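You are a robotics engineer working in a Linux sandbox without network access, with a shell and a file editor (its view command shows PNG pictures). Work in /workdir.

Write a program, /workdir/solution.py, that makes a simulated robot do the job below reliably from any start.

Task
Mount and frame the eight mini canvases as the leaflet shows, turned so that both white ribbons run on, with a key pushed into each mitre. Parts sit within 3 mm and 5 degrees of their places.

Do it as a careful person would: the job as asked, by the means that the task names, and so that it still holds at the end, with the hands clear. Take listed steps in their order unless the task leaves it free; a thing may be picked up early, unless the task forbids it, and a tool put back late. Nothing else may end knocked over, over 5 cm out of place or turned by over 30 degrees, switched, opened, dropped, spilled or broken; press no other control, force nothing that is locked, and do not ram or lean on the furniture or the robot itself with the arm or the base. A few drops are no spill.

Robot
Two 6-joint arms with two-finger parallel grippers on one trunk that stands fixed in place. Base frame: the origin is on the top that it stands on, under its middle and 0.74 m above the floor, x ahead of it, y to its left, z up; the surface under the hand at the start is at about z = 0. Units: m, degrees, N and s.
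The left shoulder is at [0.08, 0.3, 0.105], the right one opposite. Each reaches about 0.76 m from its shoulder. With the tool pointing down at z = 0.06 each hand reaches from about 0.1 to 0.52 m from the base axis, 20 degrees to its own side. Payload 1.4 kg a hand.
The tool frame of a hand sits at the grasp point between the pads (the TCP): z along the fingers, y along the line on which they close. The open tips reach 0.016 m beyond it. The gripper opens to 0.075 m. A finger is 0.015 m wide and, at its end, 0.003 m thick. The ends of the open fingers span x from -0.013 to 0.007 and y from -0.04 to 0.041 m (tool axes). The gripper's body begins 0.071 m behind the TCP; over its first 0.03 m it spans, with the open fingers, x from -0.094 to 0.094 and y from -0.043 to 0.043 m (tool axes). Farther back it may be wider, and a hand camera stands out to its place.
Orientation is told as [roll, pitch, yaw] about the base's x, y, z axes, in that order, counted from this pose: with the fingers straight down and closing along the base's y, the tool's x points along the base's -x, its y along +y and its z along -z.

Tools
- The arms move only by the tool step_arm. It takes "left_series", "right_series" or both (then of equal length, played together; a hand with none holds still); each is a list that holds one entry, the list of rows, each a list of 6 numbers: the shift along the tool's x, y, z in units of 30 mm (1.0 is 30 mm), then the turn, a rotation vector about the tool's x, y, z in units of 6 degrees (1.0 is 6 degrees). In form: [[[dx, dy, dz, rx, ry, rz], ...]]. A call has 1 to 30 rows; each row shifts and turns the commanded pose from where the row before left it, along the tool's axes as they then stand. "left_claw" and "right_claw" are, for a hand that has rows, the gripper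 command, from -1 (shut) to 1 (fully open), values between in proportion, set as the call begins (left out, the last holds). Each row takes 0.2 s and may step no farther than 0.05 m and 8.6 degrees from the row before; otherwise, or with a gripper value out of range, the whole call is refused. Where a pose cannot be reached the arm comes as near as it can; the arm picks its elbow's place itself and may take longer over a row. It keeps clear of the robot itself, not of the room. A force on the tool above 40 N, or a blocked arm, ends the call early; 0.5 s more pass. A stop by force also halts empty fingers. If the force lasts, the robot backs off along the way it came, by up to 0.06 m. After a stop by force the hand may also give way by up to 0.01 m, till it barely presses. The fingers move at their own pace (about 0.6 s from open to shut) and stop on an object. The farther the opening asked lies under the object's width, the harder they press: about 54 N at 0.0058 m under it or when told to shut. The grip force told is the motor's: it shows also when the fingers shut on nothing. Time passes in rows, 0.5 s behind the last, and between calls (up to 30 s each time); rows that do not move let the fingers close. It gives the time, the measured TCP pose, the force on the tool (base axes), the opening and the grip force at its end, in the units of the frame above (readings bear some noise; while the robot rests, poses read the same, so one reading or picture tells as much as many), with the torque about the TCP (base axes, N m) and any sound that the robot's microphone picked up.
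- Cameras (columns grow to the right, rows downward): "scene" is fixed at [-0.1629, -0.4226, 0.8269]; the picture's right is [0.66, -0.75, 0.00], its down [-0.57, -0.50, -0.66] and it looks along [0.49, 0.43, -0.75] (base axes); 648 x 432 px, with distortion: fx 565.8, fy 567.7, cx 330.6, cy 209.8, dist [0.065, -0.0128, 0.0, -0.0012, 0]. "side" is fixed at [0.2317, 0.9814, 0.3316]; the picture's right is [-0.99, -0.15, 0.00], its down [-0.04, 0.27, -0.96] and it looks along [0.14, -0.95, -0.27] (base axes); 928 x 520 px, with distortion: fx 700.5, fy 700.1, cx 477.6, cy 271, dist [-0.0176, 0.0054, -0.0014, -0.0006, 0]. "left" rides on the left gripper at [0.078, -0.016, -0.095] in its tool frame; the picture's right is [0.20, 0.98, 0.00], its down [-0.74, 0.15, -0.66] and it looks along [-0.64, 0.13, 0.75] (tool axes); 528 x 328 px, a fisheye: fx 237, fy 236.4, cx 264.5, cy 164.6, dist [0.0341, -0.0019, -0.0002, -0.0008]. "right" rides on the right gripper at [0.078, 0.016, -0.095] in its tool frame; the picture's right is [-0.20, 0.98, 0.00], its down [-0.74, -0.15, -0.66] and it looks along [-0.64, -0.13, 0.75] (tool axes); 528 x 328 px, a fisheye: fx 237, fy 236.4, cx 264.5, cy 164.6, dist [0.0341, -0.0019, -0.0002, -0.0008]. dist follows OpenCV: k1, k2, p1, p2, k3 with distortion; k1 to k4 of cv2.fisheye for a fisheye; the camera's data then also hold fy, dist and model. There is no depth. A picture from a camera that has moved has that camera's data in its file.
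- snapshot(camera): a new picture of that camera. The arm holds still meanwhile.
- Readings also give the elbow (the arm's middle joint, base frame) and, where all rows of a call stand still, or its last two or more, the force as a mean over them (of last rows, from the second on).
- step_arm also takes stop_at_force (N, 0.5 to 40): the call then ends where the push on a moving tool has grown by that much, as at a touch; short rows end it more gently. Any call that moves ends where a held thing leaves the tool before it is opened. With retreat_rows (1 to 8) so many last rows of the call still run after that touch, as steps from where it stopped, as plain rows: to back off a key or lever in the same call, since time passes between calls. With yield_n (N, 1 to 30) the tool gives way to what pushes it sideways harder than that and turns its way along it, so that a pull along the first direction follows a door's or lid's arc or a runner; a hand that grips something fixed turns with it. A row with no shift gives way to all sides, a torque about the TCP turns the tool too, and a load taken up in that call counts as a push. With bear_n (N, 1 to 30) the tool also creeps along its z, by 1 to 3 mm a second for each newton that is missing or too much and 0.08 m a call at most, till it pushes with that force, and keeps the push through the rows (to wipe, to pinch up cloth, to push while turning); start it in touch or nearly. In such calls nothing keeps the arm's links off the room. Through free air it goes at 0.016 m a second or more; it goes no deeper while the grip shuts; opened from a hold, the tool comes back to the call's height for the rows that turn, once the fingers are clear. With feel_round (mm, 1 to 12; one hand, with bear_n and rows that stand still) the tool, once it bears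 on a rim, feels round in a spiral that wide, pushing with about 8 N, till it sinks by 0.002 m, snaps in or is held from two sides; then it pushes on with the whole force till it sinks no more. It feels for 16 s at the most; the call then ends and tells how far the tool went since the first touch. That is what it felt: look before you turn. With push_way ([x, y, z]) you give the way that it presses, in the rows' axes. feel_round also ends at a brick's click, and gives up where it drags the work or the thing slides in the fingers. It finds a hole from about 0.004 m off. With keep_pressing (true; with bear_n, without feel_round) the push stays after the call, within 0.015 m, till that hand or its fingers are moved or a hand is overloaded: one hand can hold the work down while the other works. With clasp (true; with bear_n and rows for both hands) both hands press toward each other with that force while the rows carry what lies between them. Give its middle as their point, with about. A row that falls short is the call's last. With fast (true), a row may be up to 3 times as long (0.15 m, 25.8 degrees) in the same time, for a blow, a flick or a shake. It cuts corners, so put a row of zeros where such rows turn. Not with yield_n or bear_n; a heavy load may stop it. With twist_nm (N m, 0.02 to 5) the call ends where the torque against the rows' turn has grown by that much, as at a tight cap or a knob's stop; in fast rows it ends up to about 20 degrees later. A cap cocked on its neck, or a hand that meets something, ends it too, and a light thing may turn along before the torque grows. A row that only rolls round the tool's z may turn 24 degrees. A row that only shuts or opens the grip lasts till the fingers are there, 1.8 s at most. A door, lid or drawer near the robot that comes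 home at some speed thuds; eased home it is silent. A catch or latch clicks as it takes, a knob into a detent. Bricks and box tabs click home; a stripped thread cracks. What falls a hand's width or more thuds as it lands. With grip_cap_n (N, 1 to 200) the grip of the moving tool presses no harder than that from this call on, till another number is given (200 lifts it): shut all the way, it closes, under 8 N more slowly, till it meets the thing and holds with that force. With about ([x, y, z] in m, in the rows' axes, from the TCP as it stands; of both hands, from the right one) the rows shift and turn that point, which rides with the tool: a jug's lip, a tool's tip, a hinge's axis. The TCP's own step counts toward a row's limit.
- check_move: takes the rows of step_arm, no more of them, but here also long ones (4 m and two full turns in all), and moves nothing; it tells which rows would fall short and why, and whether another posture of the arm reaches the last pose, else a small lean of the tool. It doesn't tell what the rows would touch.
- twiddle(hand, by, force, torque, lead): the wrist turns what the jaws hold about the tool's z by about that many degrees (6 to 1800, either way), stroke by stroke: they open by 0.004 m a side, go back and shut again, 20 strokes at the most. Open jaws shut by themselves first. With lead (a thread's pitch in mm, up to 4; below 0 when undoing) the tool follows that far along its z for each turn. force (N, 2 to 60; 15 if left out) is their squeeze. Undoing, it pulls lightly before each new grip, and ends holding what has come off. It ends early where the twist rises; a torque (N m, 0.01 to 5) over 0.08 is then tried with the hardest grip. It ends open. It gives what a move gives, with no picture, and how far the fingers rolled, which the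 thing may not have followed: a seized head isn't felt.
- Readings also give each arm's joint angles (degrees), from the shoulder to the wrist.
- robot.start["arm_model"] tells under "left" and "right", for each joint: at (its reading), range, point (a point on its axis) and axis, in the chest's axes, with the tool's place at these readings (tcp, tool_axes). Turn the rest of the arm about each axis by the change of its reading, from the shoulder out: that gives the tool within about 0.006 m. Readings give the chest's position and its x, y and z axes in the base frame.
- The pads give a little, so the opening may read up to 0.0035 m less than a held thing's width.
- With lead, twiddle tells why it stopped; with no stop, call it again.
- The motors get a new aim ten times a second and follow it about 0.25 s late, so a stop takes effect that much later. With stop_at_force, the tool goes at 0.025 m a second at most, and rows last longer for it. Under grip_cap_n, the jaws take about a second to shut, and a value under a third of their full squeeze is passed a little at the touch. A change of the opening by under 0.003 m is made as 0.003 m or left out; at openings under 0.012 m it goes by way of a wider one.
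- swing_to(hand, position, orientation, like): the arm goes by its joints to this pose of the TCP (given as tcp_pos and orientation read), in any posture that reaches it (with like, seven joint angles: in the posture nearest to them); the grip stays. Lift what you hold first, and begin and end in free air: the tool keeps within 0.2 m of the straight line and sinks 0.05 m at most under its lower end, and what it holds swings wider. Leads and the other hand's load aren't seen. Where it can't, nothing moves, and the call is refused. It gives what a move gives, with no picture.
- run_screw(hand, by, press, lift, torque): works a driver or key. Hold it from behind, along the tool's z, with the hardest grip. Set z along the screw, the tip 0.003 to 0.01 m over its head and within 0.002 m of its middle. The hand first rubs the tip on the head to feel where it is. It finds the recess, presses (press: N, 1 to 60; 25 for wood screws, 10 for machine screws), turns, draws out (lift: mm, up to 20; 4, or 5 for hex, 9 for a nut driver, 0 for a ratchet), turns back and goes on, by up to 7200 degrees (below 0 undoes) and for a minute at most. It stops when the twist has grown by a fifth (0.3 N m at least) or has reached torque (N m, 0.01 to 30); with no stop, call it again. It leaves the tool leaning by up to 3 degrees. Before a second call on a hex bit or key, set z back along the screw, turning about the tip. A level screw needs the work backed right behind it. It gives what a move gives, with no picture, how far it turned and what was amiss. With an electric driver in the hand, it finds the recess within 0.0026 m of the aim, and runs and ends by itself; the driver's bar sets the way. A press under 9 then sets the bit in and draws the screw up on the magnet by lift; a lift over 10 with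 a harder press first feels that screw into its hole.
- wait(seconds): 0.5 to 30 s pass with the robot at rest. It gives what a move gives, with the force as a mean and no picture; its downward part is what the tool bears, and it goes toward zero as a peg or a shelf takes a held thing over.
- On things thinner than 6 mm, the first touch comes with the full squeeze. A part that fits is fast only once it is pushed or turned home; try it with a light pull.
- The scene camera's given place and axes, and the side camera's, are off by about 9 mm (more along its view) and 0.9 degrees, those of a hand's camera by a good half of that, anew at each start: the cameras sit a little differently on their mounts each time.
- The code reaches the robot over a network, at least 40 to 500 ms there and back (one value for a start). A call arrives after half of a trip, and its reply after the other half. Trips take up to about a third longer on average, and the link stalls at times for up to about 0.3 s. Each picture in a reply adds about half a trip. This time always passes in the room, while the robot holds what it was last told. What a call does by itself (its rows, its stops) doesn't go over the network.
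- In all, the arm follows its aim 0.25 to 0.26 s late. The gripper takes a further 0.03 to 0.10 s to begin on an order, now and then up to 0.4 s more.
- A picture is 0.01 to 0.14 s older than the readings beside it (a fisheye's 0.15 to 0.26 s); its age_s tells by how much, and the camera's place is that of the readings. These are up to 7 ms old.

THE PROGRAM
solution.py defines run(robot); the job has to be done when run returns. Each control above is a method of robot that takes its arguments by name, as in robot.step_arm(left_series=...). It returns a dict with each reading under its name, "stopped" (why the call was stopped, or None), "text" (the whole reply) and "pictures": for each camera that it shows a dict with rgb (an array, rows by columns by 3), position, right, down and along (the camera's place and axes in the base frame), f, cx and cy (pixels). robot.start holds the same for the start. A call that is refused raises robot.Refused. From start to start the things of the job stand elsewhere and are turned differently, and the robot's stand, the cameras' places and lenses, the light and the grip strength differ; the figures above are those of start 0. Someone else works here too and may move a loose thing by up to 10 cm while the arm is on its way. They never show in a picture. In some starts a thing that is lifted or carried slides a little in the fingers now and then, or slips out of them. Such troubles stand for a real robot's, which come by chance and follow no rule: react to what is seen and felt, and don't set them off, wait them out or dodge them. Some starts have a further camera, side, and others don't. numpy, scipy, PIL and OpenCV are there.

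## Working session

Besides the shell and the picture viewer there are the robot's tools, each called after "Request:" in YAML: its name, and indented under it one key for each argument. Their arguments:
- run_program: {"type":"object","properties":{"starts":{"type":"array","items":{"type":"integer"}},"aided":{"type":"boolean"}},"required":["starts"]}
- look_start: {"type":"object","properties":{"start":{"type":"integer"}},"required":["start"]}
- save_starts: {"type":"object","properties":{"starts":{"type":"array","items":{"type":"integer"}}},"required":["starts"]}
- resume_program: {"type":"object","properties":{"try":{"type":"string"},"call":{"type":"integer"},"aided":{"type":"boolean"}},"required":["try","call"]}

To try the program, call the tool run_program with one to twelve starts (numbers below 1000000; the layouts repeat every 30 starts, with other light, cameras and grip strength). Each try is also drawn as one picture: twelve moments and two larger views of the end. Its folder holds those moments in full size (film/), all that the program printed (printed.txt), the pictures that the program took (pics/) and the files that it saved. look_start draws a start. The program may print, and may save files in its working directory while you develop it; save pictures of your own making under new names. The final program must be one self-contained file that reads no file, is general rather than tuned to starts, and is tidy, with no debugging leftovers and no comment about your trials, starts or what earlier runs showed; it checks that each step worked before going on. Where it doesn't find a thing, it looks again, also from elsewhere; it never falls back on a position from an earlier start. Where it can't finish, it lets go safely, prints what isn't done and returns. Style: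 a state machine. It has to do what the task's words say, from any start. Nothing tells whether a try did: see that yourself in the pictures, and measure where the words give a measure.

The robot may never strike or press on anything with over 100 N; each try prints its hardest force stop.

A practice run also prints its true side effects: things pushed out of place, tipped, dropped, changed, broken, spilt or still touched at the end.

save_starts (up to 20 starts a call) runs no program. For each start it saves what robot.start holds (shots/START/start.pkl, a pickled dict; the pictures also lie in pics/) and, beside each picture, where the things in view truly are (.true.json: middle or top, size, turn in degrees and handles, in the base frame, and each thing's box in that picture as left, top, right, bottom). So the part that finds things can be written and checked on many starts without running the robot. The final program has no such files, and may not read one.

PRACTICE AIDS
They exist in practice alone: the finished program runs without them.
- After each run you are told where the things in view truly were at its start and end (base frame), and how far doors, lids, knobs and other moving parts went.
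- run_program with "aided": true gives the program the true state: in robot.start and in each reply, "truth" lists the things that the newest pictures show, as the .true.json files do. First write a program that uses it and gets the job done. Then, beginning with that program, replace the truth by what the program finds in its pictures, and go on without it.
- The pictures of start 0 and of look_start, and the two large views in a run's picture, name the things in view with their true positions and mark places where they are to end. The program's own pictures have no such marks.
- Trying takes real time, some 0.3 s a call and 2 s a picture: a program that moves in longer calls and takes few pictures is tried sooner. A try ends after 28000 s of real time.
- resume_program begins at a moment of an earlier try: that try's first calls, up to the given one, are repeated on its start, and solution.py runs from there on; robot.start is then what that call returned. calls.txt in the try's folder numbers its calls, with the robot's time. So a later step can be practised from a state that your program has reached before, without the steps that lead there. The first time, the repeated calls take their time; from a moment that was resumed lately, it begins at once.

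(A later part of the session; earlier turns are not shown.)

```bash
cd /workdir && cat src/a_geometry.py src/b_kinematics.py src/d_shapes.py src/e_arm.py
```

```text
import collections
import contextlib
import functools
import itertools

import cv2
import numpy as np
from scipy.linalg import block_diag
from scipy.spatial import ConvexHull
from scipy.spatial.transform import Rotation

MM = 1e-3
DEG = np.pi / 180


# --------------------------------------------------------------------------------------
# Rigid motions (4 x 4 matrices)
# --------------------------------------------------------------------------------------

def pose(position=(0, 0, 0), rotation=None):
    T = np.eye(4)
    T[:3, 3] = position
    if rotation is not None:
        T[:3, :3] = rotation
    return T


def turn(axis, angle):
    """A turn about the x (0), y (1) or z (2) axis; an array of angles gives an array of turns."""
    T = np.zeros(np.shape(angle) + (4, 4))
    i, j = (axis + 1) % 3, (axis + 2) % 3
    T[..., axis, axis] = T[..., 3, 3] = 1
    T[..., i, i] = T[..., j, j] = np.cos(angle)
    T[..., j, i] = np.sin(angle)
    T[..., i, j] = -T[..., j, i]
    return T


def shift(x=0.0, y=0.0, z=0.0):
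    return pose((x, y, z))


def flat(x, y, yaw, z=0.0):
    """A level pose."""
    return shift(x, y, z) @ turn(2, yaw)


def inv(T):
    return pose(-T[:3, :3].T @ T[:3, 3], T[:3, :3].T)


def apply(T, points):
    """Moves points by a pose, or by each of an array of poses."""
    return np.asarray(points) @ T[..., :3, :3].swapaxes(-1, -2) + (T[:, None, :3, 3] if T.ndim > 2 else T[:3, 3])


def from_vector(v):
    """A pose from a shift and a rotation vector."""
    return pose(v[:3], cv2.Rodrigues(np.array(v[3:6], float))[0])


def from_vectors(shifts, turns):
    """Poses from arrays of shifts and of rotation vectors."""
    T = np.tile(np.eye(4), (len(shifts), 1, 1))
    T[:, :3, 3], T[:, :3, :3] = shifts, Rotation.from_rotvec(turns).as_matrix()
    return T


def to_vector(T):
    return np.r_[T[:3, 3], Rotation.from_matrix(T[:3, :3]).as_rotvec()]


def yaw_of(T):
    return np.arctan2(T[1, 0] - T[0, 1], T[0, 0] + T[1, 1])


def tilt_of(T):
    return np.arccos(np.clip(T[2, 2], -1, 1))


def wrap(angle, period=2 * np.pi):
    return (angle + period / 2) % period - period / 2


def unit(v):
    return v / (np.linalg.norm(v, axis=-1, keepdims=True) + 1e-12)


def cross_matrix(v):
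    return np.array([[0, -v[2], v[1]], [v[2], 0, -v[0]], [-v[1], v[0], 0]])


def carry_over(T):
    """Takes a small motion, told in the frame T, to the frame that T is given in."""
    A = np.zeros((6, 6))
    A[:3, :3] = A[3:, 3:] = T[:3, :3]
    A[:3, 3:] = cross_matrix(T[:3, 3]) @ T[:3, :3]
    return A


def spread(shifts_mm, turns_deg):
    """The covariance of a small motion with these standard deviations."""
    return np.diag(np.r_[np.broadcast_to(shifts_mm, 3) * MM, np.broadcast_to(turns_deg, 3) * DEG] ** 2)


def orthonormal(M):
    U, _, Vt = np.linalg.svd(M)
    return U @ Vt


# --------------------------------------------------------------------------------------
# The arms' kinematics. `side` is +1 for the left arm and -1 for the right one
# --------------------------------------------------------------------------------------

DOWN = turn(1, np.pi)  # the tool's axes at roll = pitch = yaw = 0
UPPER_ARM, FOREARM, FOREARM_DROP, WRIST = 0.264, 0.245, 0.06, 0.074
WRIST_TO_TOOL = np.array([0.044, 0.0, 0.1663])
JOINT_AXES = (2, 1, 1, 1, 0, 2)
JOINT_STEPS = ((0, 0, 0), (0.02, 0, 0), (0, 0, UPPER_ARM), (-FOREARM_DROP, 0, FOREARM), (0, 0, WRIST), (0, 0, 0))
JOINT_LOW = np.array([-148, -88, 2, -88, 2, -118]) * DEG
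JOINT_HIGH = np.array([173, 118, 175, 88, 178, 118]) * DEG


def shoulder(side):
    return np.array([0.06, 0.3 * side, 0.105])


def joint_signs(side):
    return np.array([-side, 1, 1, 1, -side, -side])


def links(q, side):
    """The frames of the six joints and of the tool, for joint angles of shape (..., 6)."""
    angles = (q - (0, 0, 0, 0, np.pi / 2, 0)) * joint_signs(side)
    T, frames = pose(shoulder(side)), []
    for j in range(6):
        T = T @ pose(JOINT_STEPS[j]) @ turn(JOINT_AXES[j], angles[..., j])
        frames.append(T)
    return frames + [T @ pose(WRIST_TO_TOOL)]


def forward(q, side):
    return links(q, side)[-1]


def backward(T, side):
    """Joint angles for tool poses of shape (..., 4, 4); NaN where the arm is too short."""
    R = T[..., :3, :3]
    wrist = T[..., :3, 3] - R @ WRIST_TO_TOOL - shoulder(side)
    heading = np.arctan2(wrist[..., 1], wrist[..., 0])
    M = turn(2, -heading)[..., :3, :3] @ R
    lean = -np.arcsin(np.clip(M[..., 1, 2], -1, 1))
    pitch = np.arctan2(M[..., 0, 2], M[..., 2, 2]) % (2 * np.pi)
    rest = (turn(0, -lean) @ turn(1, -pitch))[..., :3, :3] @ M
    roll = np.arctan2(rest[..., 1, 0], rest[..., 0, 0])
    out = np.hypot(wrist[..., 0], wrist[..., 1]) - JOINT_STEPS[1][0] - WRIST * np.sin(pitch)
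    up = wrist[..., 2] - WRIST * np.cos(pitch)
    lower = np.hypot(FOREARM, FOREARM_DROP)
    cosine = (out ** 2 + up ** 2 - UPPER_ARM ** 2 - lower ** 2) / (2 * UPPER_ARM * lower)
    bend = np.arccos(np.where(abs(cosine) < 1, cosine, np.nan))
    lift = np.arctan2(out, up) - np.arctan2(lower * np.sin(bend), UPPER_ARM + lower * np.cos(bend))
    elbow = bend + np.arctan2(FOREARM_DROP, FOREARM)
    return np.stack([-side * heading, lift, elbow, pitch - lift - elbow, np.pi / 2 - side * lean, -side * roll], -1)


def jacobian(q, side, point=None):
    """How a point of the hand (the TCP if none is given) shifts and turns with each joint."""
    frames = links(q, side)
    point = frames[-1][:3, 3] if point is None else point
    axes = np.array([f[:3, a] for f, a in zip(frames, JOINT_AXES)]) * joint_signs(side)[:, None]
    return np.hstack([np.cross(axes, point - np.array([f[:3, 3] for f in frames[:6]])), axes]).T


def weight_torques(q, side):
    """Roughly what the arm's own weight puts on each joint (N m)."""
    frames = links(q, side)
    masses = ((1, (0, 0, 0.13), 1.2), (2, (-0.05, 0, 0.12), 1.0), (4, (0, 0, 0), 0.85), (6, (-0.035, 0, -0.09), 0.8))
    torques = np.zeros(np.shape(q))
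    for link, centre, mass in masses:
        centre = frames[link][..., :3, :3] @ np.array(centre) + frames[link][..., :3, 3]
        for j in range(1, min(link, 5) + 1):
            lever, axis = centre - frames[j][..., :3, 3], frames[j][..., :3, JOINT_AXES[j]]
            torques[..., j] += 9.81 * mass * (lever[..., 0] * axis[..., 1] - lever[..., 1] * axis[..., 0])
    return torques * joint_signs(side)


# --------------------------------------------------------------------------------------
# The kit and the hand as solid models. A part's origin is the middle of its underside
# --------------------------------------------------------------------------------------

BOARD_HALF, BOARD_TOP = (0.095, 0.160), 0.014
JIG_HALF, JIG_TOP, CLEAT_TOP, CLEAT_WIDTH = (0.1063, 0.1712), 0.0053, 0.0126, 0.0098
PLINTH_HALF, PLINTH_TOP, BLOCK_HALF, BLOCK_TOP = 0.021, 0.0223, 0.0161, 0.0293
DOWEL_RADIUS, DOWEL_TOP = 0.004, 0.031
BLOCKS = list(itertools.product((0.0325, -0.0325), (0.0975, 0.0325, -0.0325, -0.0975)))
DOWELS = [(a * x, b * y) for x, y in ((0.0825, 0.090), (0.035, 0.1475)) for a in (1, -1) for b in (1, -1)]
FRAME_HALF = (0.0825, 0.1475)  # to the bars' middle lines
BAR_MITRE = {"long bar": 0.147, "short bar": 0.082}  # from a bar's middle to that of a mitre
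BAR_HALF_WIDTH, BAR_HEIGHT, MITRE_GAP, HOLE_RADIUS = 0.01292, 0.01985, 0.00013, 0.00456
BAR_HALF_LENGTH = {"long bar": 0.160, "short bar": 0.095}
BAR_HOLE = {"long bar": 0.090, "short bar": 0.035}
SLOT_INSET = 0.00405  # from the middle of a mitre toward the frame's inside
SLOT_HALF, SLOT_WAIST, SLOT_FLOOR = (0.0122, 0.0070), 0.0037, 0.010
CANVAS_HALF, CANVAS_HEIGHT, CANVAS_SEAT = 0.0248, 0.0154, 0.022
KEY_HALF, KEY_WAIST, KEY_HEIGHT = (0.01187, 0.0064), 0.0035, 0.0178

# The leaflet leans back behind the board (board's axes). Where it stands along that plane has to be seen.
LEAFLET_PLANE, LEAFLET_HALF, LEAFLET_LENGTH = shift(0.227) @ turn(1, 30 * DEG), 0.21, 0.306
LEAFLET_PLACES = np.arange(-0.15, 0.1, 0.004)

# The leaflet's picture, seen from the robot: the far row, then the near one, from left to right.
# With each colour, how far its ribbon runs off the canvas's x axis at one edge, the middle and the other edge (mm).
RIBBONS = {"purple": (-17, -6, 8), "blue": (15, 15, 11), "teal": (2, -12, -16), "green": (-15, -7, 7),
           "pink": (-15, -10, 3), "red": (13, 14, 13), "orange": (4, -10, -15), "yellow": (-14, -4, 10)}
COLOURS = list(RIBBONS)

# Cross-sections of a finger: height, front edge, back edge, inner face, outer face (tool axes).
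FINGER = np.array([(16, 7, -4.4, 0.2, 2.76), (6.2, 6.9, -13.5, 0.06, 4.57), (-11, 7, -28.8, 0.94, 7.56),
                   (-43, 7, -58, 2.96, 20.9), (-64, 7, -62, 3.5, 24)]) * MM
FINGER_TIP = 0.016
FULL_OPENING = 0.075


def seats(kind, colour=None):
    """The places, in the board's axes, that such a part may take."""
    if kind == "canvas":
        return [flat(*BLOCKS[COLOURS.index(colour)], -90 * DEG, CANVAS_SEAT)]
    if kind == "long bar":
        return [flat(a * FRAME_HALF[0], 0, -a * 90 * DEG, BOARD_TOP) for a in (1, -1)]
    if kind == "short bar":
        return [flat(0, b * FRAME_HALF[1], (1 - b) * 90 * DEG, BOARD_TOP) for b in (1, -1)]
    x, y = np.add(FRAME_HALF, (BAR_MITRE["short bar"], BAR_MITRE["long bar"])) / 2 - SLOT_INSET * np.sqrt(0.5)
    return [flat(a * x, b * y, -a * b * 45 * DEG + flip, BOARD_TOP + SLOT_FLOOR)
            for a in (1, -1) for b in (1, -1) for flip in (0, np.pi)]


@functools.cache
def board_shape():
    shape = Shape()
    shape.prism(rectangle(*BOARD_HALF), JIG_TOP, BOARD_TOP, "board")
    shape.ring(rectangle(*BOARD_HALF), BOARD_TOP, 8 * MM)
    for x, y in BLOCKS:
        shape.prism(rectangle(PLINTH_HALF, PLINTH_HALF, x, y), BOARD_TOP, PLINTH_TOP, "board", 14 * MM)
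        shape.prism(rectangle(BLOCK_HALF, BLOCK_HALF, x, y), PLINTH_TOP, BLOCK_TOP, "pale", 8 * MM)
    for x, y in DOWELS:
        shape.prism(circle(DOWEL_RADIUS, x, y), BOARD_TOP, DOWEL_TOP - MM, "dowel")
        shape.ring(circle(DOWEL_RADIUS, x, y), BOARD_TOP, 5 * MM)
        shape.uprights(circle(DOWEL_RADIUS, x, y), BOARD_TOP, DOWEL_TOP - MM, 5 * MM)
    shape.prism(rectangle(*JIG_HALF), 0, JIG_TOP, "pale", 30 * MM)
    half = CLEAT_WIDTH / 2
    for a in (1, -1):
        for cleat in (rectangle(half, 0.120, a * (JIG_HALF[0] - half)),
                      rectangle(0.060, half, 0, a * (JIG_HALF[1] - half))):
            shape.prism(cleat, JIG_TOP, CLEAT_TOP, "pale")
            shape.ring(cleat, CLEAT_TOP, 25 * MM)
    return shape


@functools.cache
def bar_shape(kind):
    """A mitred bar along x, with its outer edge at +y, two holes and half a slot in each mitre."""
    shape, width = Shape(), BAR_HALF_WIDTH
    along, inward = unit(np.array([1.0, 1.0])), unit(np.array([-1.0, 1.0]))
    middle = np.array([BAR_MITRE[kind], 0])
    face, slot = middle + MITRE_GAP * inward, middle - SLOT_INSET * along
    neck, back = slot + MITRE_GAP * inward, slot + SLOT_HALF[0] * inward
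    end = np.array([(face[0] - face[1] - width, -width), neck - SLOT_WAIST * along, back - SLOT_HALF[1] * along,
                    back + SLOT_HALF[1] * along, neck + SLOT_WAIST * along, (face[0] - face[1] + width, width)])
    plain = end[2, 0]
    shape.prism(rectangle(plain, width), 0, BAR_HEIGHT, "bar")
    for sign in (1, -1):
        for piece in ([(plain, -width), *end[:3]], [end[2], end[3], (end[3, 0], width), (plain, width)],
                      [*end[3:], (end[3, 0], width)]):
            shape.prism(np.array(piece) * (sign, 1), 0, BAR_HEIGHT, "bar")
        shape.prism(end[1:5] * (sign, 1), 0, SLOT_FLOOR, "bar")
        corners = end * (sign, 1)
        for a, b in itertools.pairwise(corners):
            shape.edge((*a, BAR_HEIGHT), (*b, BAR_HEIGHT), 2 * MM)
        shape.edge((*corners[0], 0), (*corners[-1], 0), 4 * MM)
        shape.uprights(corners[[0, -1]], 0, BAR_HEIGHT, 4 * MM)
        hole = circle(HOLE_RADIUS, sign * BAR_HOLE[kind])
        shape.prism(hole, -0.01 * MM, BAR_HEIGHT + 0.01 * MM, "hole")
        for z in (0, BAR_HEIGHT):
            shape.ring(hole, z, 5 * MM)
    for (x, y), z in itertools.product(end[[0, -1]], (0, BAR_HEIGHT)):
        shape.edge((-x, y, z), (x, y, z), 6 * MM)
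    shape.landmarks = np.flatnonzero(np.hypot(abs(shape.points[:, 0]) - BAR_HOLE[kind], shape.points[:, 1]) < 0.006)
    return shape


@functools.cache
def canvas_shape(colour):
    shape = Shape()
    shape.prism(rectangle(CANVAS_HALF, CANVAS_HALF), 0, CANVAS_HEIGHT, colour, 4 * MM)
    return shape


@functools.cache
def key_shape():
    shape, (x, y) = Shape(), KEY_HALF
    outline = np.array([(x, y), (0, KEY_WAIST), (-x, y), (-x, -y), (0, -KEY_WAIST), (x, -y)])
    shape.prism(outline[[0, 1, 4, 5]], 0, KEY_HEIGHT, "key")
    shape.prism(outline[1:5], 0, KEY_HEIGHT, "key")
    shape.ring(outline, 0, 2.5 * MM)
    shape.ring(outline, KEY_HEIGHT, 2.5 * MM)
    shape.uprights(outline, 0, KEY_HEIGHT, 3 * MM)
    return shape


@functools.cache
def part_model(kind, colour, roll):
    """A part that has rolled about its length by so many quarter turns.

    Gives its shape, its size (half length, half width, height), and where its upright axes have gone.
    """
    if kind == "canvas":
        shape, (x, y, height) = canvas_shape(colour), (CANVAS_HALF, CANVAS_HALF, CANVAS_HEIGHT)
    elif kind == "key":
        shape, (x, y, height) = key_shape(), (*KEY_HALF, KEY_HEIGHT)
    else:
        shape, (x, y, height) = bar_shape(kind), (BAR_HALF_LENGTH[kind], BAR_HALF_WIDTH, BAR_HEIGHT)
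    size = (x, height / 2, 2 * y) if roll % 2 else (x, y, height)
    axes = shift(z=size[2] / 2) @ turn(0, roll * np.pi / 2) @ shift(z=-height / 2)
    return shape.moved(axes), size, axes


@functools.cache
def shade_shape():
    """The floor of a slot, as it looks under a key."""
    shape = Shape()
    shape.prism(rectangle(0.016, 0.012), 0, 0.2 * MM, "shade")
    return shape


@functools.cache
def hand_shape(opening):
    shape = Shape()
    for sign in (1, -1):
        levels = np.array([[(front, inner, z), (front, outer, z), (back, outer, z), (back, inner, z)]
                           for z, front, back, inner, outer in FINGER])
        levels = (levels + (0, opening / 2, 0)) * (1, sign, 1)
        for lower, upper in itertools.pairwise(levels):
            shape.solid(np.vstack([lower, upper]), "finger")
        for level, corner in itertools.product(range(3), (0, 1, 3)):
            shape.edge(levels[level, corner], levels[level + 1, corner], 3 * MM if level else 2 * MM)
        shape.edge(levels[0, 0], levels[0, 1], 0.7 * MM)
    shape.solid(list(itertools.product((-0.094, 0.009), (-0.065, 0.065), (-0.058, -0.075))), "finger")
    return shape


# --------------------------------------------------------------------------------------
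# An arm: where its tool truly is, and how to drive its soft, sticky joints
# --------------------------------------------------------------------------------------

BACKLASH = np.array([0.17, 0.07, 0.04, 0.07, 0.14, 0.08]) * DEG
FLEX = np.array([0, 0.06, 0, 0.35, 0.8, 0]) * DEG  # beyond the encoders, per N m
DRIFT = spread(0.45, 0.11)  # what the calibration leaves over; it changes with the posture
NUDGE_YIELD = np.array([0.8, 1.0, 1.0, 0.8, 0.65, 0.9])  # how much of a push beyond the friction is followed
READING_NOISE = spread(0.08, 0.06)
ROW_SHIFT, ROW_TURN = 0.048, 8.3 * DEG


class Interrupted(Exception):
    """A move was stopped or refused."""


class NoWay(Interrupted):
    """No clear way to a place was found; nothing has moved."""


class Arm:
    """`q` are the joints as read, `command` those that the motors were last told.

    The true tool pose follows from the readings by the calibration `state`: joint offsets,
    then small motions of the arm's foot, of the tool, and a drift that fades as the arm moves.
    """

    def __init__(self, robot, name, belief):
        self.robot, self.name, self.belief = robot, name, belief
        self.side = 1 if name == "left" else -1
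        self.state = np.zeros(24)
        self.state[[8, 10, 12, 14, 16]] = -1.8 * MM, -1.0 * DEG, -1.1 * MM, -1.3 * MM, -0.2 * DEG
        self.slack = np.zeros(6)
        self.trailing, self.breakaway = np.ones((2, 6)), np.ones((2, 6))
        self.read(robot.start)
        self.command = self.q
        self.load, self.load_width = None, 0.0
        self.nominal_mount = inv(forward(self.q, self.side)) @ Picture(robot.start["pictures"][name]).pose
        self.mount = self.nominal_mount
        prior = block_diag(np.diag((np.array([0.5, 0.4, 0.4, 3, 1.6, 2.6]) * DEG) ** 2),
                           spread((5, 5, 2.5), (0.2, 0.35, 0.01)), spread(0.4, 0.15), DRIFT)
        tie = np.eye(24)
        tie[6:9, :6] = -jacobian(self.q, self.side)[:3]
        belief.add(self, tie @ prior @ tie.T)

    def read(self, reply):
        rotation = Rotation.from_euler("xyz", reply[self.name + "_orientation"], degrees=True).as_matrix()
        told = np.delete(reply[self.name + "_joint angles"], 2) * DEG
        T = forward(told, self.side)
        gap = np.r_[reply[self.name + "_tcp_pos"] - T[:3, 3], to_vector(pose(rotation=rotation) @ DOWN @ inv(T))[3:]]
        rates = jacobian(told, self.side)
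        self.q = told + rates.T @ np.linalg.solve(rates @ rates.T + READING_NOISE / (0.04 * DEG) ** 2, gap)
        self.opening = reply[self.name + "_grip_width"]
        self.force = np.array(reply[self.name + "_ft_force"])

    def finger_gap(self):
        return self.load_width if self.load else max(self.opening, 0)

    def has_dropped(self):
        return self.load is not None and self.opening < self.load_width - 0.005

    # Calibration

    def correct(self, change):
        self.state += change

    def foot(self):
        return pose(shoulder(self.side)) @ from_vector(self.state[6:12]) @ pose(-shoulder(self.side))

    def bend(self, q):
        return self.state[:6] + self.slack + FLEX * weight_torques(q, self.side)

    def tool(self, q=None):
        """The true tool pose at these readings (the present ones if none are given)."""
        q = self.q if q is None else q
        return self.foot() @ forward(q + self.bend(q), self.side) @ from_vector(self.state[12:18] + self.state[18:])

    def joints(self, T):
        """The readings at which the tool is truly at T (..., 4, 4)."""
        q = backward(inv(self.foot()) @ T @ inv(from_vector(self.state[12:18] + self.state[18:])), self.side)
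        return q - self.bend(q - self.state[:6])

    def camera(self, q=None):
        return self.tool(q) @ self.mount

    def sensitivity(self):
        """How the tool moves, in its own axes, with each number of the calibration."""
        T = self.tool()
        to_tool = block_diag(T[:3, :3].T, T[:3, :3].T)
        return np.hstack([to_tool @ jacobian(self.q + self.state[:6], self.side),
                          carry_over(inv(T) @ pose(shoulder(self.side))), np.eye(6), np.eye(6)])

    # Driving

    def friction(self, q):
        """How far each joint trails its command."""
        band = np.tile(np.array([0.42, 0.35, 1.15, 1.3, 1.05, 0.88]) * DEG, np.shape(q)[:-1] + (1,))
        band[..., 1] += 0.14 * DEG * abs(weight_torques(q, self.side)[..., 1])
        return band

    def send(self, commands, opening=None):
        """Plays joint commands, one a row; steps that are too long take several rows."""
        rows, before = [], self.q
        for start, end in itertools.pairwise([self.command, *commands]):
            step = to_vector(inv(forward(start, self.side)) @ forward(end, self.side))
            n = int(max(np.linalg.norm(step[:3]) / ROW_SHIFT, np.linalg.norm(step[3:]) / ROW_TURN)) + 1
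            for a, b in itertools.pairwise(np.linspace(start, end, n + 1)):
                step = to_vector(inv(forward(a, self.side)) @ forward(b, self.side))
                rows.append(np.r_[step[:3] / 0.03, step[3:] / (6 * DEG)].tolist())
        options = {} if opening is None else {self.name + "_claw": float(min(2 * opening / FULL_OPENING - 1, 1))}
        for first in range(0, len(rows), 30):
            try:
                reply = self.robot.step_arm(**{self.name + "_series": [rows[first:first + 30]]}, **options)
            except self.robot.Refused as refusal:
                self.resume()
                raise Interrupted(str(refusal)) from refusal
            self.read(reply)
            if reply["stopped"] or "out of reach" in reply["text"] or self.has_dropped():
                self.moved(before)
                self.resume()
                raise Interrupted(reply["stopped"] or "the arm fell short or lost its load")
        self.command = commands[-1]
        self.moved(before)

    def moved(self, before):
        travel, drift = self.q - before, slice(self.block.stop - 6, self.block.stop)
        slack, self.slack = self.slack, np.clip(self.slack - travel, -BACKLASH, BACKLASH)
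        kept = 0.97 * np.exp(-np.linalg.norm(travel) / (40 * DEG))
        self.state[18:] *= kept
        self.belief.fade(drift, kept, DRIFT)
        play = self.sensitivity()[:, :6] * np.minimum(0.4 * abs(travel) + 0.2 * abs(self.slack - slack), 0.4 * BACKLASH)
        self.belief.covariance[drift, drift] += play @ play.T

    def follow(self, waypoints, pace=1.0, opening=None, free=True):
        """Goes through joint waypoints, each joint's command leading by its friction, and eases to a stop."""
        path = np.array([self.q, *waypoints])
        if np.isnan(path).any():
            raise NoWay
        tools = forward(path, self.side)
        shifts = np.linalg.norm(np.diff(tools[:, :3, 3], axis=0), axis=1) / 0.036
        turns = abs(np.diff(path, axis=0) / (np.array([6, 5, 6, 6, 6, 7.4]) * DEG)).max(1)
        rows = np.r_[0, np.cumsum(np.maximum(shifts, turns) / pace + 1e-6)]
        times = np.linspace(0, 1, int(np.ceil(rows[-1] * 1.15)) + 2)[1:]
        ramp = min(0.5, 2.0 / len(times))
        progress = np.where(times < 1 - ramp, times, 1 - ramp / 2 - (1 - times) ** 2 / (2 * ramp)) / (1 - ramp / 2)
        path = np.stack([np.interp(progress * rows[-1], rows, joint) for joint in path.T], 1)
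        lead, slack, leads = np.zeros(6), self.slack, []
        for step in np.diff(np.vstack([self.q, path]), axis=0):
            lead = np.clip(lead + step / (0.2 * DEG), -1, 1)
            slack = np.clip(slack - step, -BACKLASH, BACKLASH)
            leads.append(lead)
        band = self.friction(path)
        commands = path + leads * band * np.where(np.array(leads) > 0, *self.trailing)
        commands = np.clip(commands, JOINT_LOW + 0.3 * DEG, JOINT_HIGH - 0.3 * DEG)
        self.send([*commands, commands[-1]], opening)
        self.slack = slack
        if free:
            for way, sign in enumerate((1, -1)):
                trailed = np.clip(sign * (self.command - self.q) / band[-1], 0.3, 1.8)
                self.trailing[way] += 0.25 * (lead * sign == 1) * (trailed - self.trailing[way])

    def nudge(self, change):
        """Moves joints by a fraction of their friction, with a short push; it learns how hard that has to be."""
        before, band, signs = self.q, self.friction(self.q), np.sign(change)
        push = signs * (band * np.where(change > 0, *self.breakaway) + abs(change) / NUDGE_YIELD)
        self.send([before, before + push, before + push, before])
        missing = signs * (change - (self.q - before)) / NUDGE_YIELD / band
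        for way, sign in enumerate((1, -1)):
            self.breakaway[way] += (signs == sign) * np.clip(0.5 * missing, -0.08, 0.12)
        self.breakaway = np.clip(self.breakaway, 0.6, 1.7)

    def line(self, T, start=None):
        """Joint waypoints along the straight way to the true tool pose T."""
        start = self.tool() if start is None else start
        step = to_vector(inv(start) @ T)
        n = int(np.linalg.norm(step[:3]) / 0.008 + np.linalg.norm(step[3:]) / (5 * DEG)) + 1
        return self.joints(np.array([start @ from_vector(step * (i + 1) / n) for i in range(n)]))

    def glide(self, T, pace=0.5, opening=None, free=True):
        self.follow(self.line(T), pace, opening, free)

    def set_fingers(self, opening):
        """Moves the fingers while the joints rest without strain."""
        self.send([self.q] * 3, opening)

    def resume(self):
        """Sets the motors' command, which is not told and which rows only add to, to where the arm is."""
        T, self.command = forward(self.q, self.side), self.q
        angles = Rotation.from_matrix((T @ DOWN)[:3, :3]).as_euler("xyz", degrees=True)
        with contextlib.suppress(self.robot.Refused):
            self.read(self.robot.swing_to(hand=self.name, position=T[:3, 3].tolist(), orientation=angles.tolist()))
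            self.moved(self.command)
```

```bash
cd /workdir && cat src/f_belief.py src/g_scene.py src/i_hands.py
```

```text
# --------------------------------------------------------------------------------------
# What is known of the arms, the cameras and the things, in one Kalman filter
# --------------------------------------------------------------------------------------

class Belief:
    """The joint covariance of all members. A member has a `block` and can `correct` itself."""

    def __init__(self):
        self.covariance = np.zeros((0, 0))
        self.members = []

    def add(self, member, covariance):
        member.block = slice(len(self.covariance), len(self.covariance) + len(covariance))
        self.covariance = block_diag(self.covariance, covariance)
        self.members.append(member)

    def fade(self, block, kept, covariance):
        """Keeps that share of what is known of a block; the rest goes back to a prior."""
        self.covariance[block] *= kept
        self.covariance[:, block] *= kept
        self.covariance[block, block] += (1 - kept ** 2) * covariance

    def loosen(self, member, covariance):
        self.covariance[member.block, member.block] += covariance

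    def derive(self, member, rates):
        """The member's error becomes `rates` times the errors of all."""
        change = np.eye(len(self.covariance))
        change[member.block] = rates
        self.covariance = change @ self.covariance @ change.T

    def update(self, rates, fit, firm=True):
        """Takes in a fit of motions that are `rates` times the errors of all."""
        gain = np.linalg.solve(fit.covariance, rates @ self.covariance).T
        change = gain @ fit.motion
        for member in self.members:
            member.correct(change[member.block])
        if firm:
            left = np.linalg.solve(fit.covariance @ fit.information + np.eye(len(rates)), fit.covariance)
            self.covariance -= gain @ (fit.covariance - left) @ gain.T
            self.covariance = (self.covariance + self.covariance.T) / 2


class Body:
    """A thing or a fixed camera. Its `pose` is in the base frame, or in the tool's while it is held."""

    def __init__(self, belief, shape=None):
        self.belief, self.shape = belief, shape
        self.pose = self.holder = None
        belief.add(self, np.zeros((6, 6)))

    def correct(self, change):
        if self.pose is not None:
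            self.pose = self.pose @ from_vector(change)

    def place(self):
        return self.holder.tool() @ self.pose if self.holder else self.pose

    def assume(self, T, covariance, anchor=None):
        """Forgets what was known: the body is at T, give or take, relative to an arm or body, if one is given."""
        self.pose, self.holder = T, None
        self.belief.derive(self, motion_rates(anchor, T) if anchor else 0)
        self.belief.loosen(self, covariance)


def motion_rates(member, T):
    """How a frame T that rides on an arm's tool or on a body moves with the errors of all."""
    rates = np.zeros((6, len(member.belief.covariance)))
    if isinstance(member, Arm):
        rates[:, member.block] = carry_over(inv(T) @ member.tool()) @ member.sensitivity()
        return rates
    rates[:, member.block] = carry_over(inv(T) @ member.place())
    return rates + motion_rates(member.holder, T) if member.holder else rates


# --------------------------------------------------------------------------------------
# The scene: the board and the parts, followed with the hand cameras
# --------------------------------------------------------------------------------------

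ON_TABLE = spread((0, 0, 0.2), (0.08, 0.08, 0))
MODEL_ERROR = spread(0.07, 0.05)


def lying(shift_mm, turn_deg):
    """The covariance of a thing that lies on the table."""
    return ON_TABLE + spread((shift_mm, shift_mm, 0), (0, 0, turn_deg))


class Part(Body):
    """`seat` is its place in the board's axes, from the time that it has been put there.

    `roll` tells by how many quarter turns it lies off upright. Its shape, size and pose go by the face that is down.
    """

    def __init__(self, belief, kind, colour=None):
        super().__init__(belief)
        self.kind, self.colour, self.seat = kind, colour, None
        self.material = colour or kind.split()[-1]
        self.name = f"{colour} canvas" if colour else kind
        self.setbacks = self.detours = self.absences = self.doubts = self.slot_votes = self.slot_looks = 0
        self.lay(0)

    def lay(self, roll):
        self.roll = roll % (2 if self.kind == "key" else 4)
        self.shape, self.size, self.upright_axes = part_model(self.kind, self.colour, self.roll)

    def turn_over(self):
        """Takes a bar to lie just as it does, but with its slots in the opposite face."""
        self.lay(2 - self.roll)
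        self.pose, self.seat, self.slot_votes = self.pose @ turn(2, np.pi), None, -self.slot_votes
        rates = np.eye(len(self.belief.covariance))[self.block]
        self.belief.derive(self, carry_over(turn(2, np.pi)) @ rates)

    def box(self, T=None):
        x, y, height = self.size
        return (self.place() if T is None else T) @ shift(z=height / 2), (x, y, height / 2)


class Scene:
    def __init__(self, robot):
        self.robot, self.belief = robot, Belief()
        self.arms = [Arm(robot, name, self.belief) for name in ("left", "right")]
        self.board = Body(self.belief, board_shape())
        self.leaflet_places = LEAFLET_PLACES
        self.parts = [Part(self.belief, "canvas", colour) for colour in COLOURS]
        self.parts += [Part(self.belief, kind) for kind in ["short bar"] * 2 + ["long bar"] * 2 + ["key"] * 4]

    def other(self, arm):
        return self.arms[arm is self.arms[0]]

    def known(self):
        return [body for body in [self.board] + self.parts if body.pose is not None]

    def snapshot(self, arm):
        picture = Picture(self.robot.snapshot(camera=arm.name)["pictures"][arm.name])
        picture.pose = arm.camera()
        return picture

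    def find_mount(self, arm, picture):
        """Finds how the camera sits on the hand from the outline of the open fingers."""
        picture.pose = arm.nominal_mount
        lever = carry_over(arm.nominal_mount)
        fit = Fit(picture, [(hand_shape(FULL_OPENING), np.eye(4))], lever @ spread((3, 3, 6), 0.35) @ lever.T)
        if fit.shares[0] > 0.6:
            arm.mount = inv(fit.pose()) @ arm.nominal_mount
        return fit.shares[0] > 0.6

    def hiding(self, arm, but=()):
        """What may hide things from this arm's camera."""
        things = [(hand_shape(round(arm.finger_gap(), 4)), arm.tool())]
        things += [(shade_shape(), T) for T in self.shaded_slots(arm)]
        return things + [(body.shape, body.place()) for body in self.known() if body not in but]

    def shaded_slots(self, arm):
        """The floors of the slots that this arm holds a key close over."""
        if not arm.load or arm.load.kind != "key":
            return []
        return [T for T in self.board.pose @ seats("key")[::2] if np.linalg.norm((arm.load.place() - T)[:3, 3]) < 0.025]

    def match(self, arm, picture, bodies):
        picture.pose = arm.camera()
        rates = np.vstack([motion_rates(body, body.place()) - motion_rates(arm, body.place()) for body in bodies])
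        covariance = rates @ self.belief.covariance @ rates.T + block_diag(*[MODEL_ERROR] * len(bodies))
        return rates, Fit(picture, [(body.shape, body.place()) for body in bodies], covariance,
                          self.hiding(arm, bodies))

    def observe(self, arm, picture, bodies, least=0.45):
        """Corrects the belief with those of the bodies that the picture shows, and returns them."""
        bodies, settled = list(bodies), False
        while bodies:
            rates, fit = self.match(arm, picture, bodies)
            shown = [body for body, share, count in zip(bodies, fit.shares, fit.counts) if share > least and count > 7]
            if not shown:
                break
            if len(shown) < len(fit.outlines):
                bodies = shown
                continue
            settled = settled or abs(fit.motion.reshape(-1, 6) / np.repeat((2 * MM, DEG), 3)).max() < 1
            self.belief.update(rates, fit, firm=settled)
            if settled:
                return shown
            settled = True
        return []

    def recheck(self, arm, picture, part, leeway):
        """Tells whether the part has plainly moved, by no more than the leeway; the belief then goes with it."""
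        _, tight = self.match(arm, picture, [part])
        loose = Fit(picture, tight.bodies, tight.covariance + leeway, tight.others)
        doubt = tight.covariance + np.linalg.solve(loose.covariance @ loose.information + np.eye(6), loose.covariance)
        surprise = loose.motion @ np.linalg.solve(doubt, loose.motion)
        moved = surprise > 30 and loose.counts[0] > 12 and loose.shares[0] > max(0.55, tight.shares[0] - 0.02)
        if moved:
            part.correct(loose.motion)
            self.belief.loosen(part, leeway / 4)
        return moved

    def nearby(self, arm, reach=0.24):
        """The known things near a hand's camera."""
        camera = arm.camera()[:3, 3]
        near = [part for part in self.parts if part.pose is not None
                and box_distance(camera[None], [part.box()])[0] < reach]
        return [self.board] + near


def box_distance(points, boxes):
    """How far each point is from the nearest of the (pose, half sizes) boxes."""
    frames, halves = np.array([T for T, _ in boxes]), np.array([half for _, half in boxes])
    local = points @ frames[:, :3, :3] - frames[:, None, :3, 3] @ frames[:, :3, :3]
    beyond = abs(local) - halves[:, None]
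    return (np.sqrt((np.maximum(beyond, 0) ** 2).sum(-1)) + np.minimum(beyond.max(-1), 0)).min(0)


# --------------------------------------------------------------------------------------
# Taking, carrying and letting go
# --------------------------------------------------------------------------------------

PAD_GIVE = 0.0006  # by how much the opening reads under the width of what is held
# How a part may sit, slide, yield to a push and creep between the pads (tool axes).
FRESH_GRIP = spread((0.7, 0.3, 0.5), (0.5, 0.8, 0.4))
SLIDE = spread((3, 0.1, 3), (0.3, 6, 0.3))
YIELD = spread((0.3, 0.1, 0.3), (0.2, 0.5, 0.2))
CREEP = spread(0.05, 0.05)


def travel(scene, arm, goal, opening=None):
    """Takes the arm through the air to the joint angles `goal`."""
    load = load_balls(arm.load, arm.load.pose) if arm.load else None
    path = None if np.isnan(goal).any() else Room(scene, arm).way(
        arm.q, goal, max(arm.finger_gap(), opening or 0), load)
    if path is None:
        raise NoWay
    arm.follow(path, 1.0, opening)


def park(scene, arm):
    if abs(arm.q - PARKED).max() > 8 * DEG:
        travel(scene, arm, PARKED)


def look(scene, arm, play=CREEP):
    """Takes a picture, corrects the belief with the things that it shows, and returns them."""
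    picture = scene.snapshot(arm)
    if arm.load:
        scene.belief.loosen(arm.load, in_hand(arm.load.pose, play))
    if arm.load and not scene.shaded_slots(arm):  # a slot's rim is easily taken for the key's edge
        scene.recheck(arm, picture, arm.load, in_hand(arm.load.pose, SLIDE))
    return scene.observe(arm, picture, scene.nearby(arm))


def attach(arm, part):
    """The pads centre the part and, unless the grip is skew, lay its faces against theirs."""
    held = inv(arm.tool()) @ part.place()
    square = is_square(part, inv(held))
    if square:
        axis, pinch = held[:3, abs(held[1, :3]).argmax()], apply(inv(held), PINCH)
        held[:3, :3] = Rotation.from_rotvec(np.cross(axis, (0, np.sign(axis[1]), 0))).as_matrix() @ held[:3, :3]
        held[:3, 3] = PINCH - held[:3, :3] @ pinch
    held[1, 3] -= apply(held, (0, 0, part.size[2] / 2))[1]
    part.assume(held, in_hand(held, FRESH_GRIP) + (0 if square else spread((1.5, 1.5, 0.5), (4, 4, 10))))
    part.holder, arm.load, arm.load_width = arm, part, arm.opening + PAD_GIVE


def in_hand(held, covariance):
    """A covariance, told about the pads in the tool's axes, in the axes of the held part."""
    lever = carry_over(inv(held) @ pose(PINCH))
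    return lever @ covariance @ lever.T


def correct_distance(arm, higher):
    """A touch has shown the held part to be higher than believed. Pictures leave only its distance that unsure."""
    sight = unit(apply(inv(arm.load.pose), arm.mount[:3, 3]))
    rate = arm.load.place()[2, :3] @ sight
    arm.load.correct(np.r_[sight * np.clip(higher, -0.002, 0.002) * rate / (rate ** 2 + 0.25), 0, 0, 0])


def detach(arm, covariance):
    part, arm.load = arm.load, None
    part.assume(part.place(), covariance, arm)


# --------------------------------------------------------------------------------------
# Aiming. The last millimetres are gone by the shoulder alone, while friction locks the
# other joints, so where the part will land is known before it touches
# --------------------------------------------------------------------------------------

LEVER = {"canvas": 0.025, "long bar": 0.09, "short bar": 0.035, "key": 0.012}  # of what has to fit
SMALLEST_NUDGE = np.array([0.10, np.inf, 0.3, 0.09, 0.04, 0.04]) * DEG


def landing(arm, target):
    """Where the held part comes down if only the shoulder moves.

    Gives its error in the axes of `target`, how each joint changes that, and the shoulder's turn.
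    """
    T = arm.load.place()
    rates = block_diag(target[:3, :3].T, target[:3, :3].T) @ jacobian(arm.q + arm.state[:6], arm.side, T[:3, 3])
    error, arc = to_vector(inv(target) @ T), rates[:, 1] / rates[2, 1]
    return error - arc * error[2], rates - np.outer(arc, rates[2]), -error[2] / rates[2, 1]


def miss(part, error):
    return np.linalg.norm(error[:2]) + 0.7 * LEVER[part.kind] * abs(error[5])


def best_nudge(part, error, rates):
    """The change of the joints that best takes an error away, without steps too small to be made."""
    weights = np.array([1, 1, 0, 0.012, 0.012, LEVER[part.kind]])
    A, b, options = rates * weights[:, None], -error * weights, []
    for used in itertools.product((False, True), (False,), *[(False, True)] * 4):
        used, change = np.array(used), np.zeros(6)
        if used.any():
            change[used] = np.linalg.solve(A[:, used].T @ A[:, used] + 1e-5 * np.eye(used.sum()), A[:, used].T @ b)
            scatter = ((SMALLEST_NUDGE[used] + 0.2 * abs(change[used])) * np.linalg.norm(A[:, used], axis=0)) ** 2
            options.append((((A @ change - b) ** 2).sum() + 0.5 * scatter.sum(), change))
    return min(options, key=lambda option: option[0])[1]


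def above(arm, target, height):
    """The joints from which the shoulder alone brings the held part down by `height` to the target."""
    q = arm.joints(target @ inv(arm.load.pose))
    return q - np.eye(6)[1] * height / -jacobian(q, arm.side, target[:3, 3])[2, 1]


def dip(arm, turn_by):
    """Lowers the tool with the shoulder alone."""
    q, band = arm.q, arm.friction(arm.q)[1] * arm.trailing[0, 1]
    arm.send([q + np.eye(6)[1] * angle for angle in (0, band, band + turn_by / 2, band + turn_by, band + turn_by)])
```

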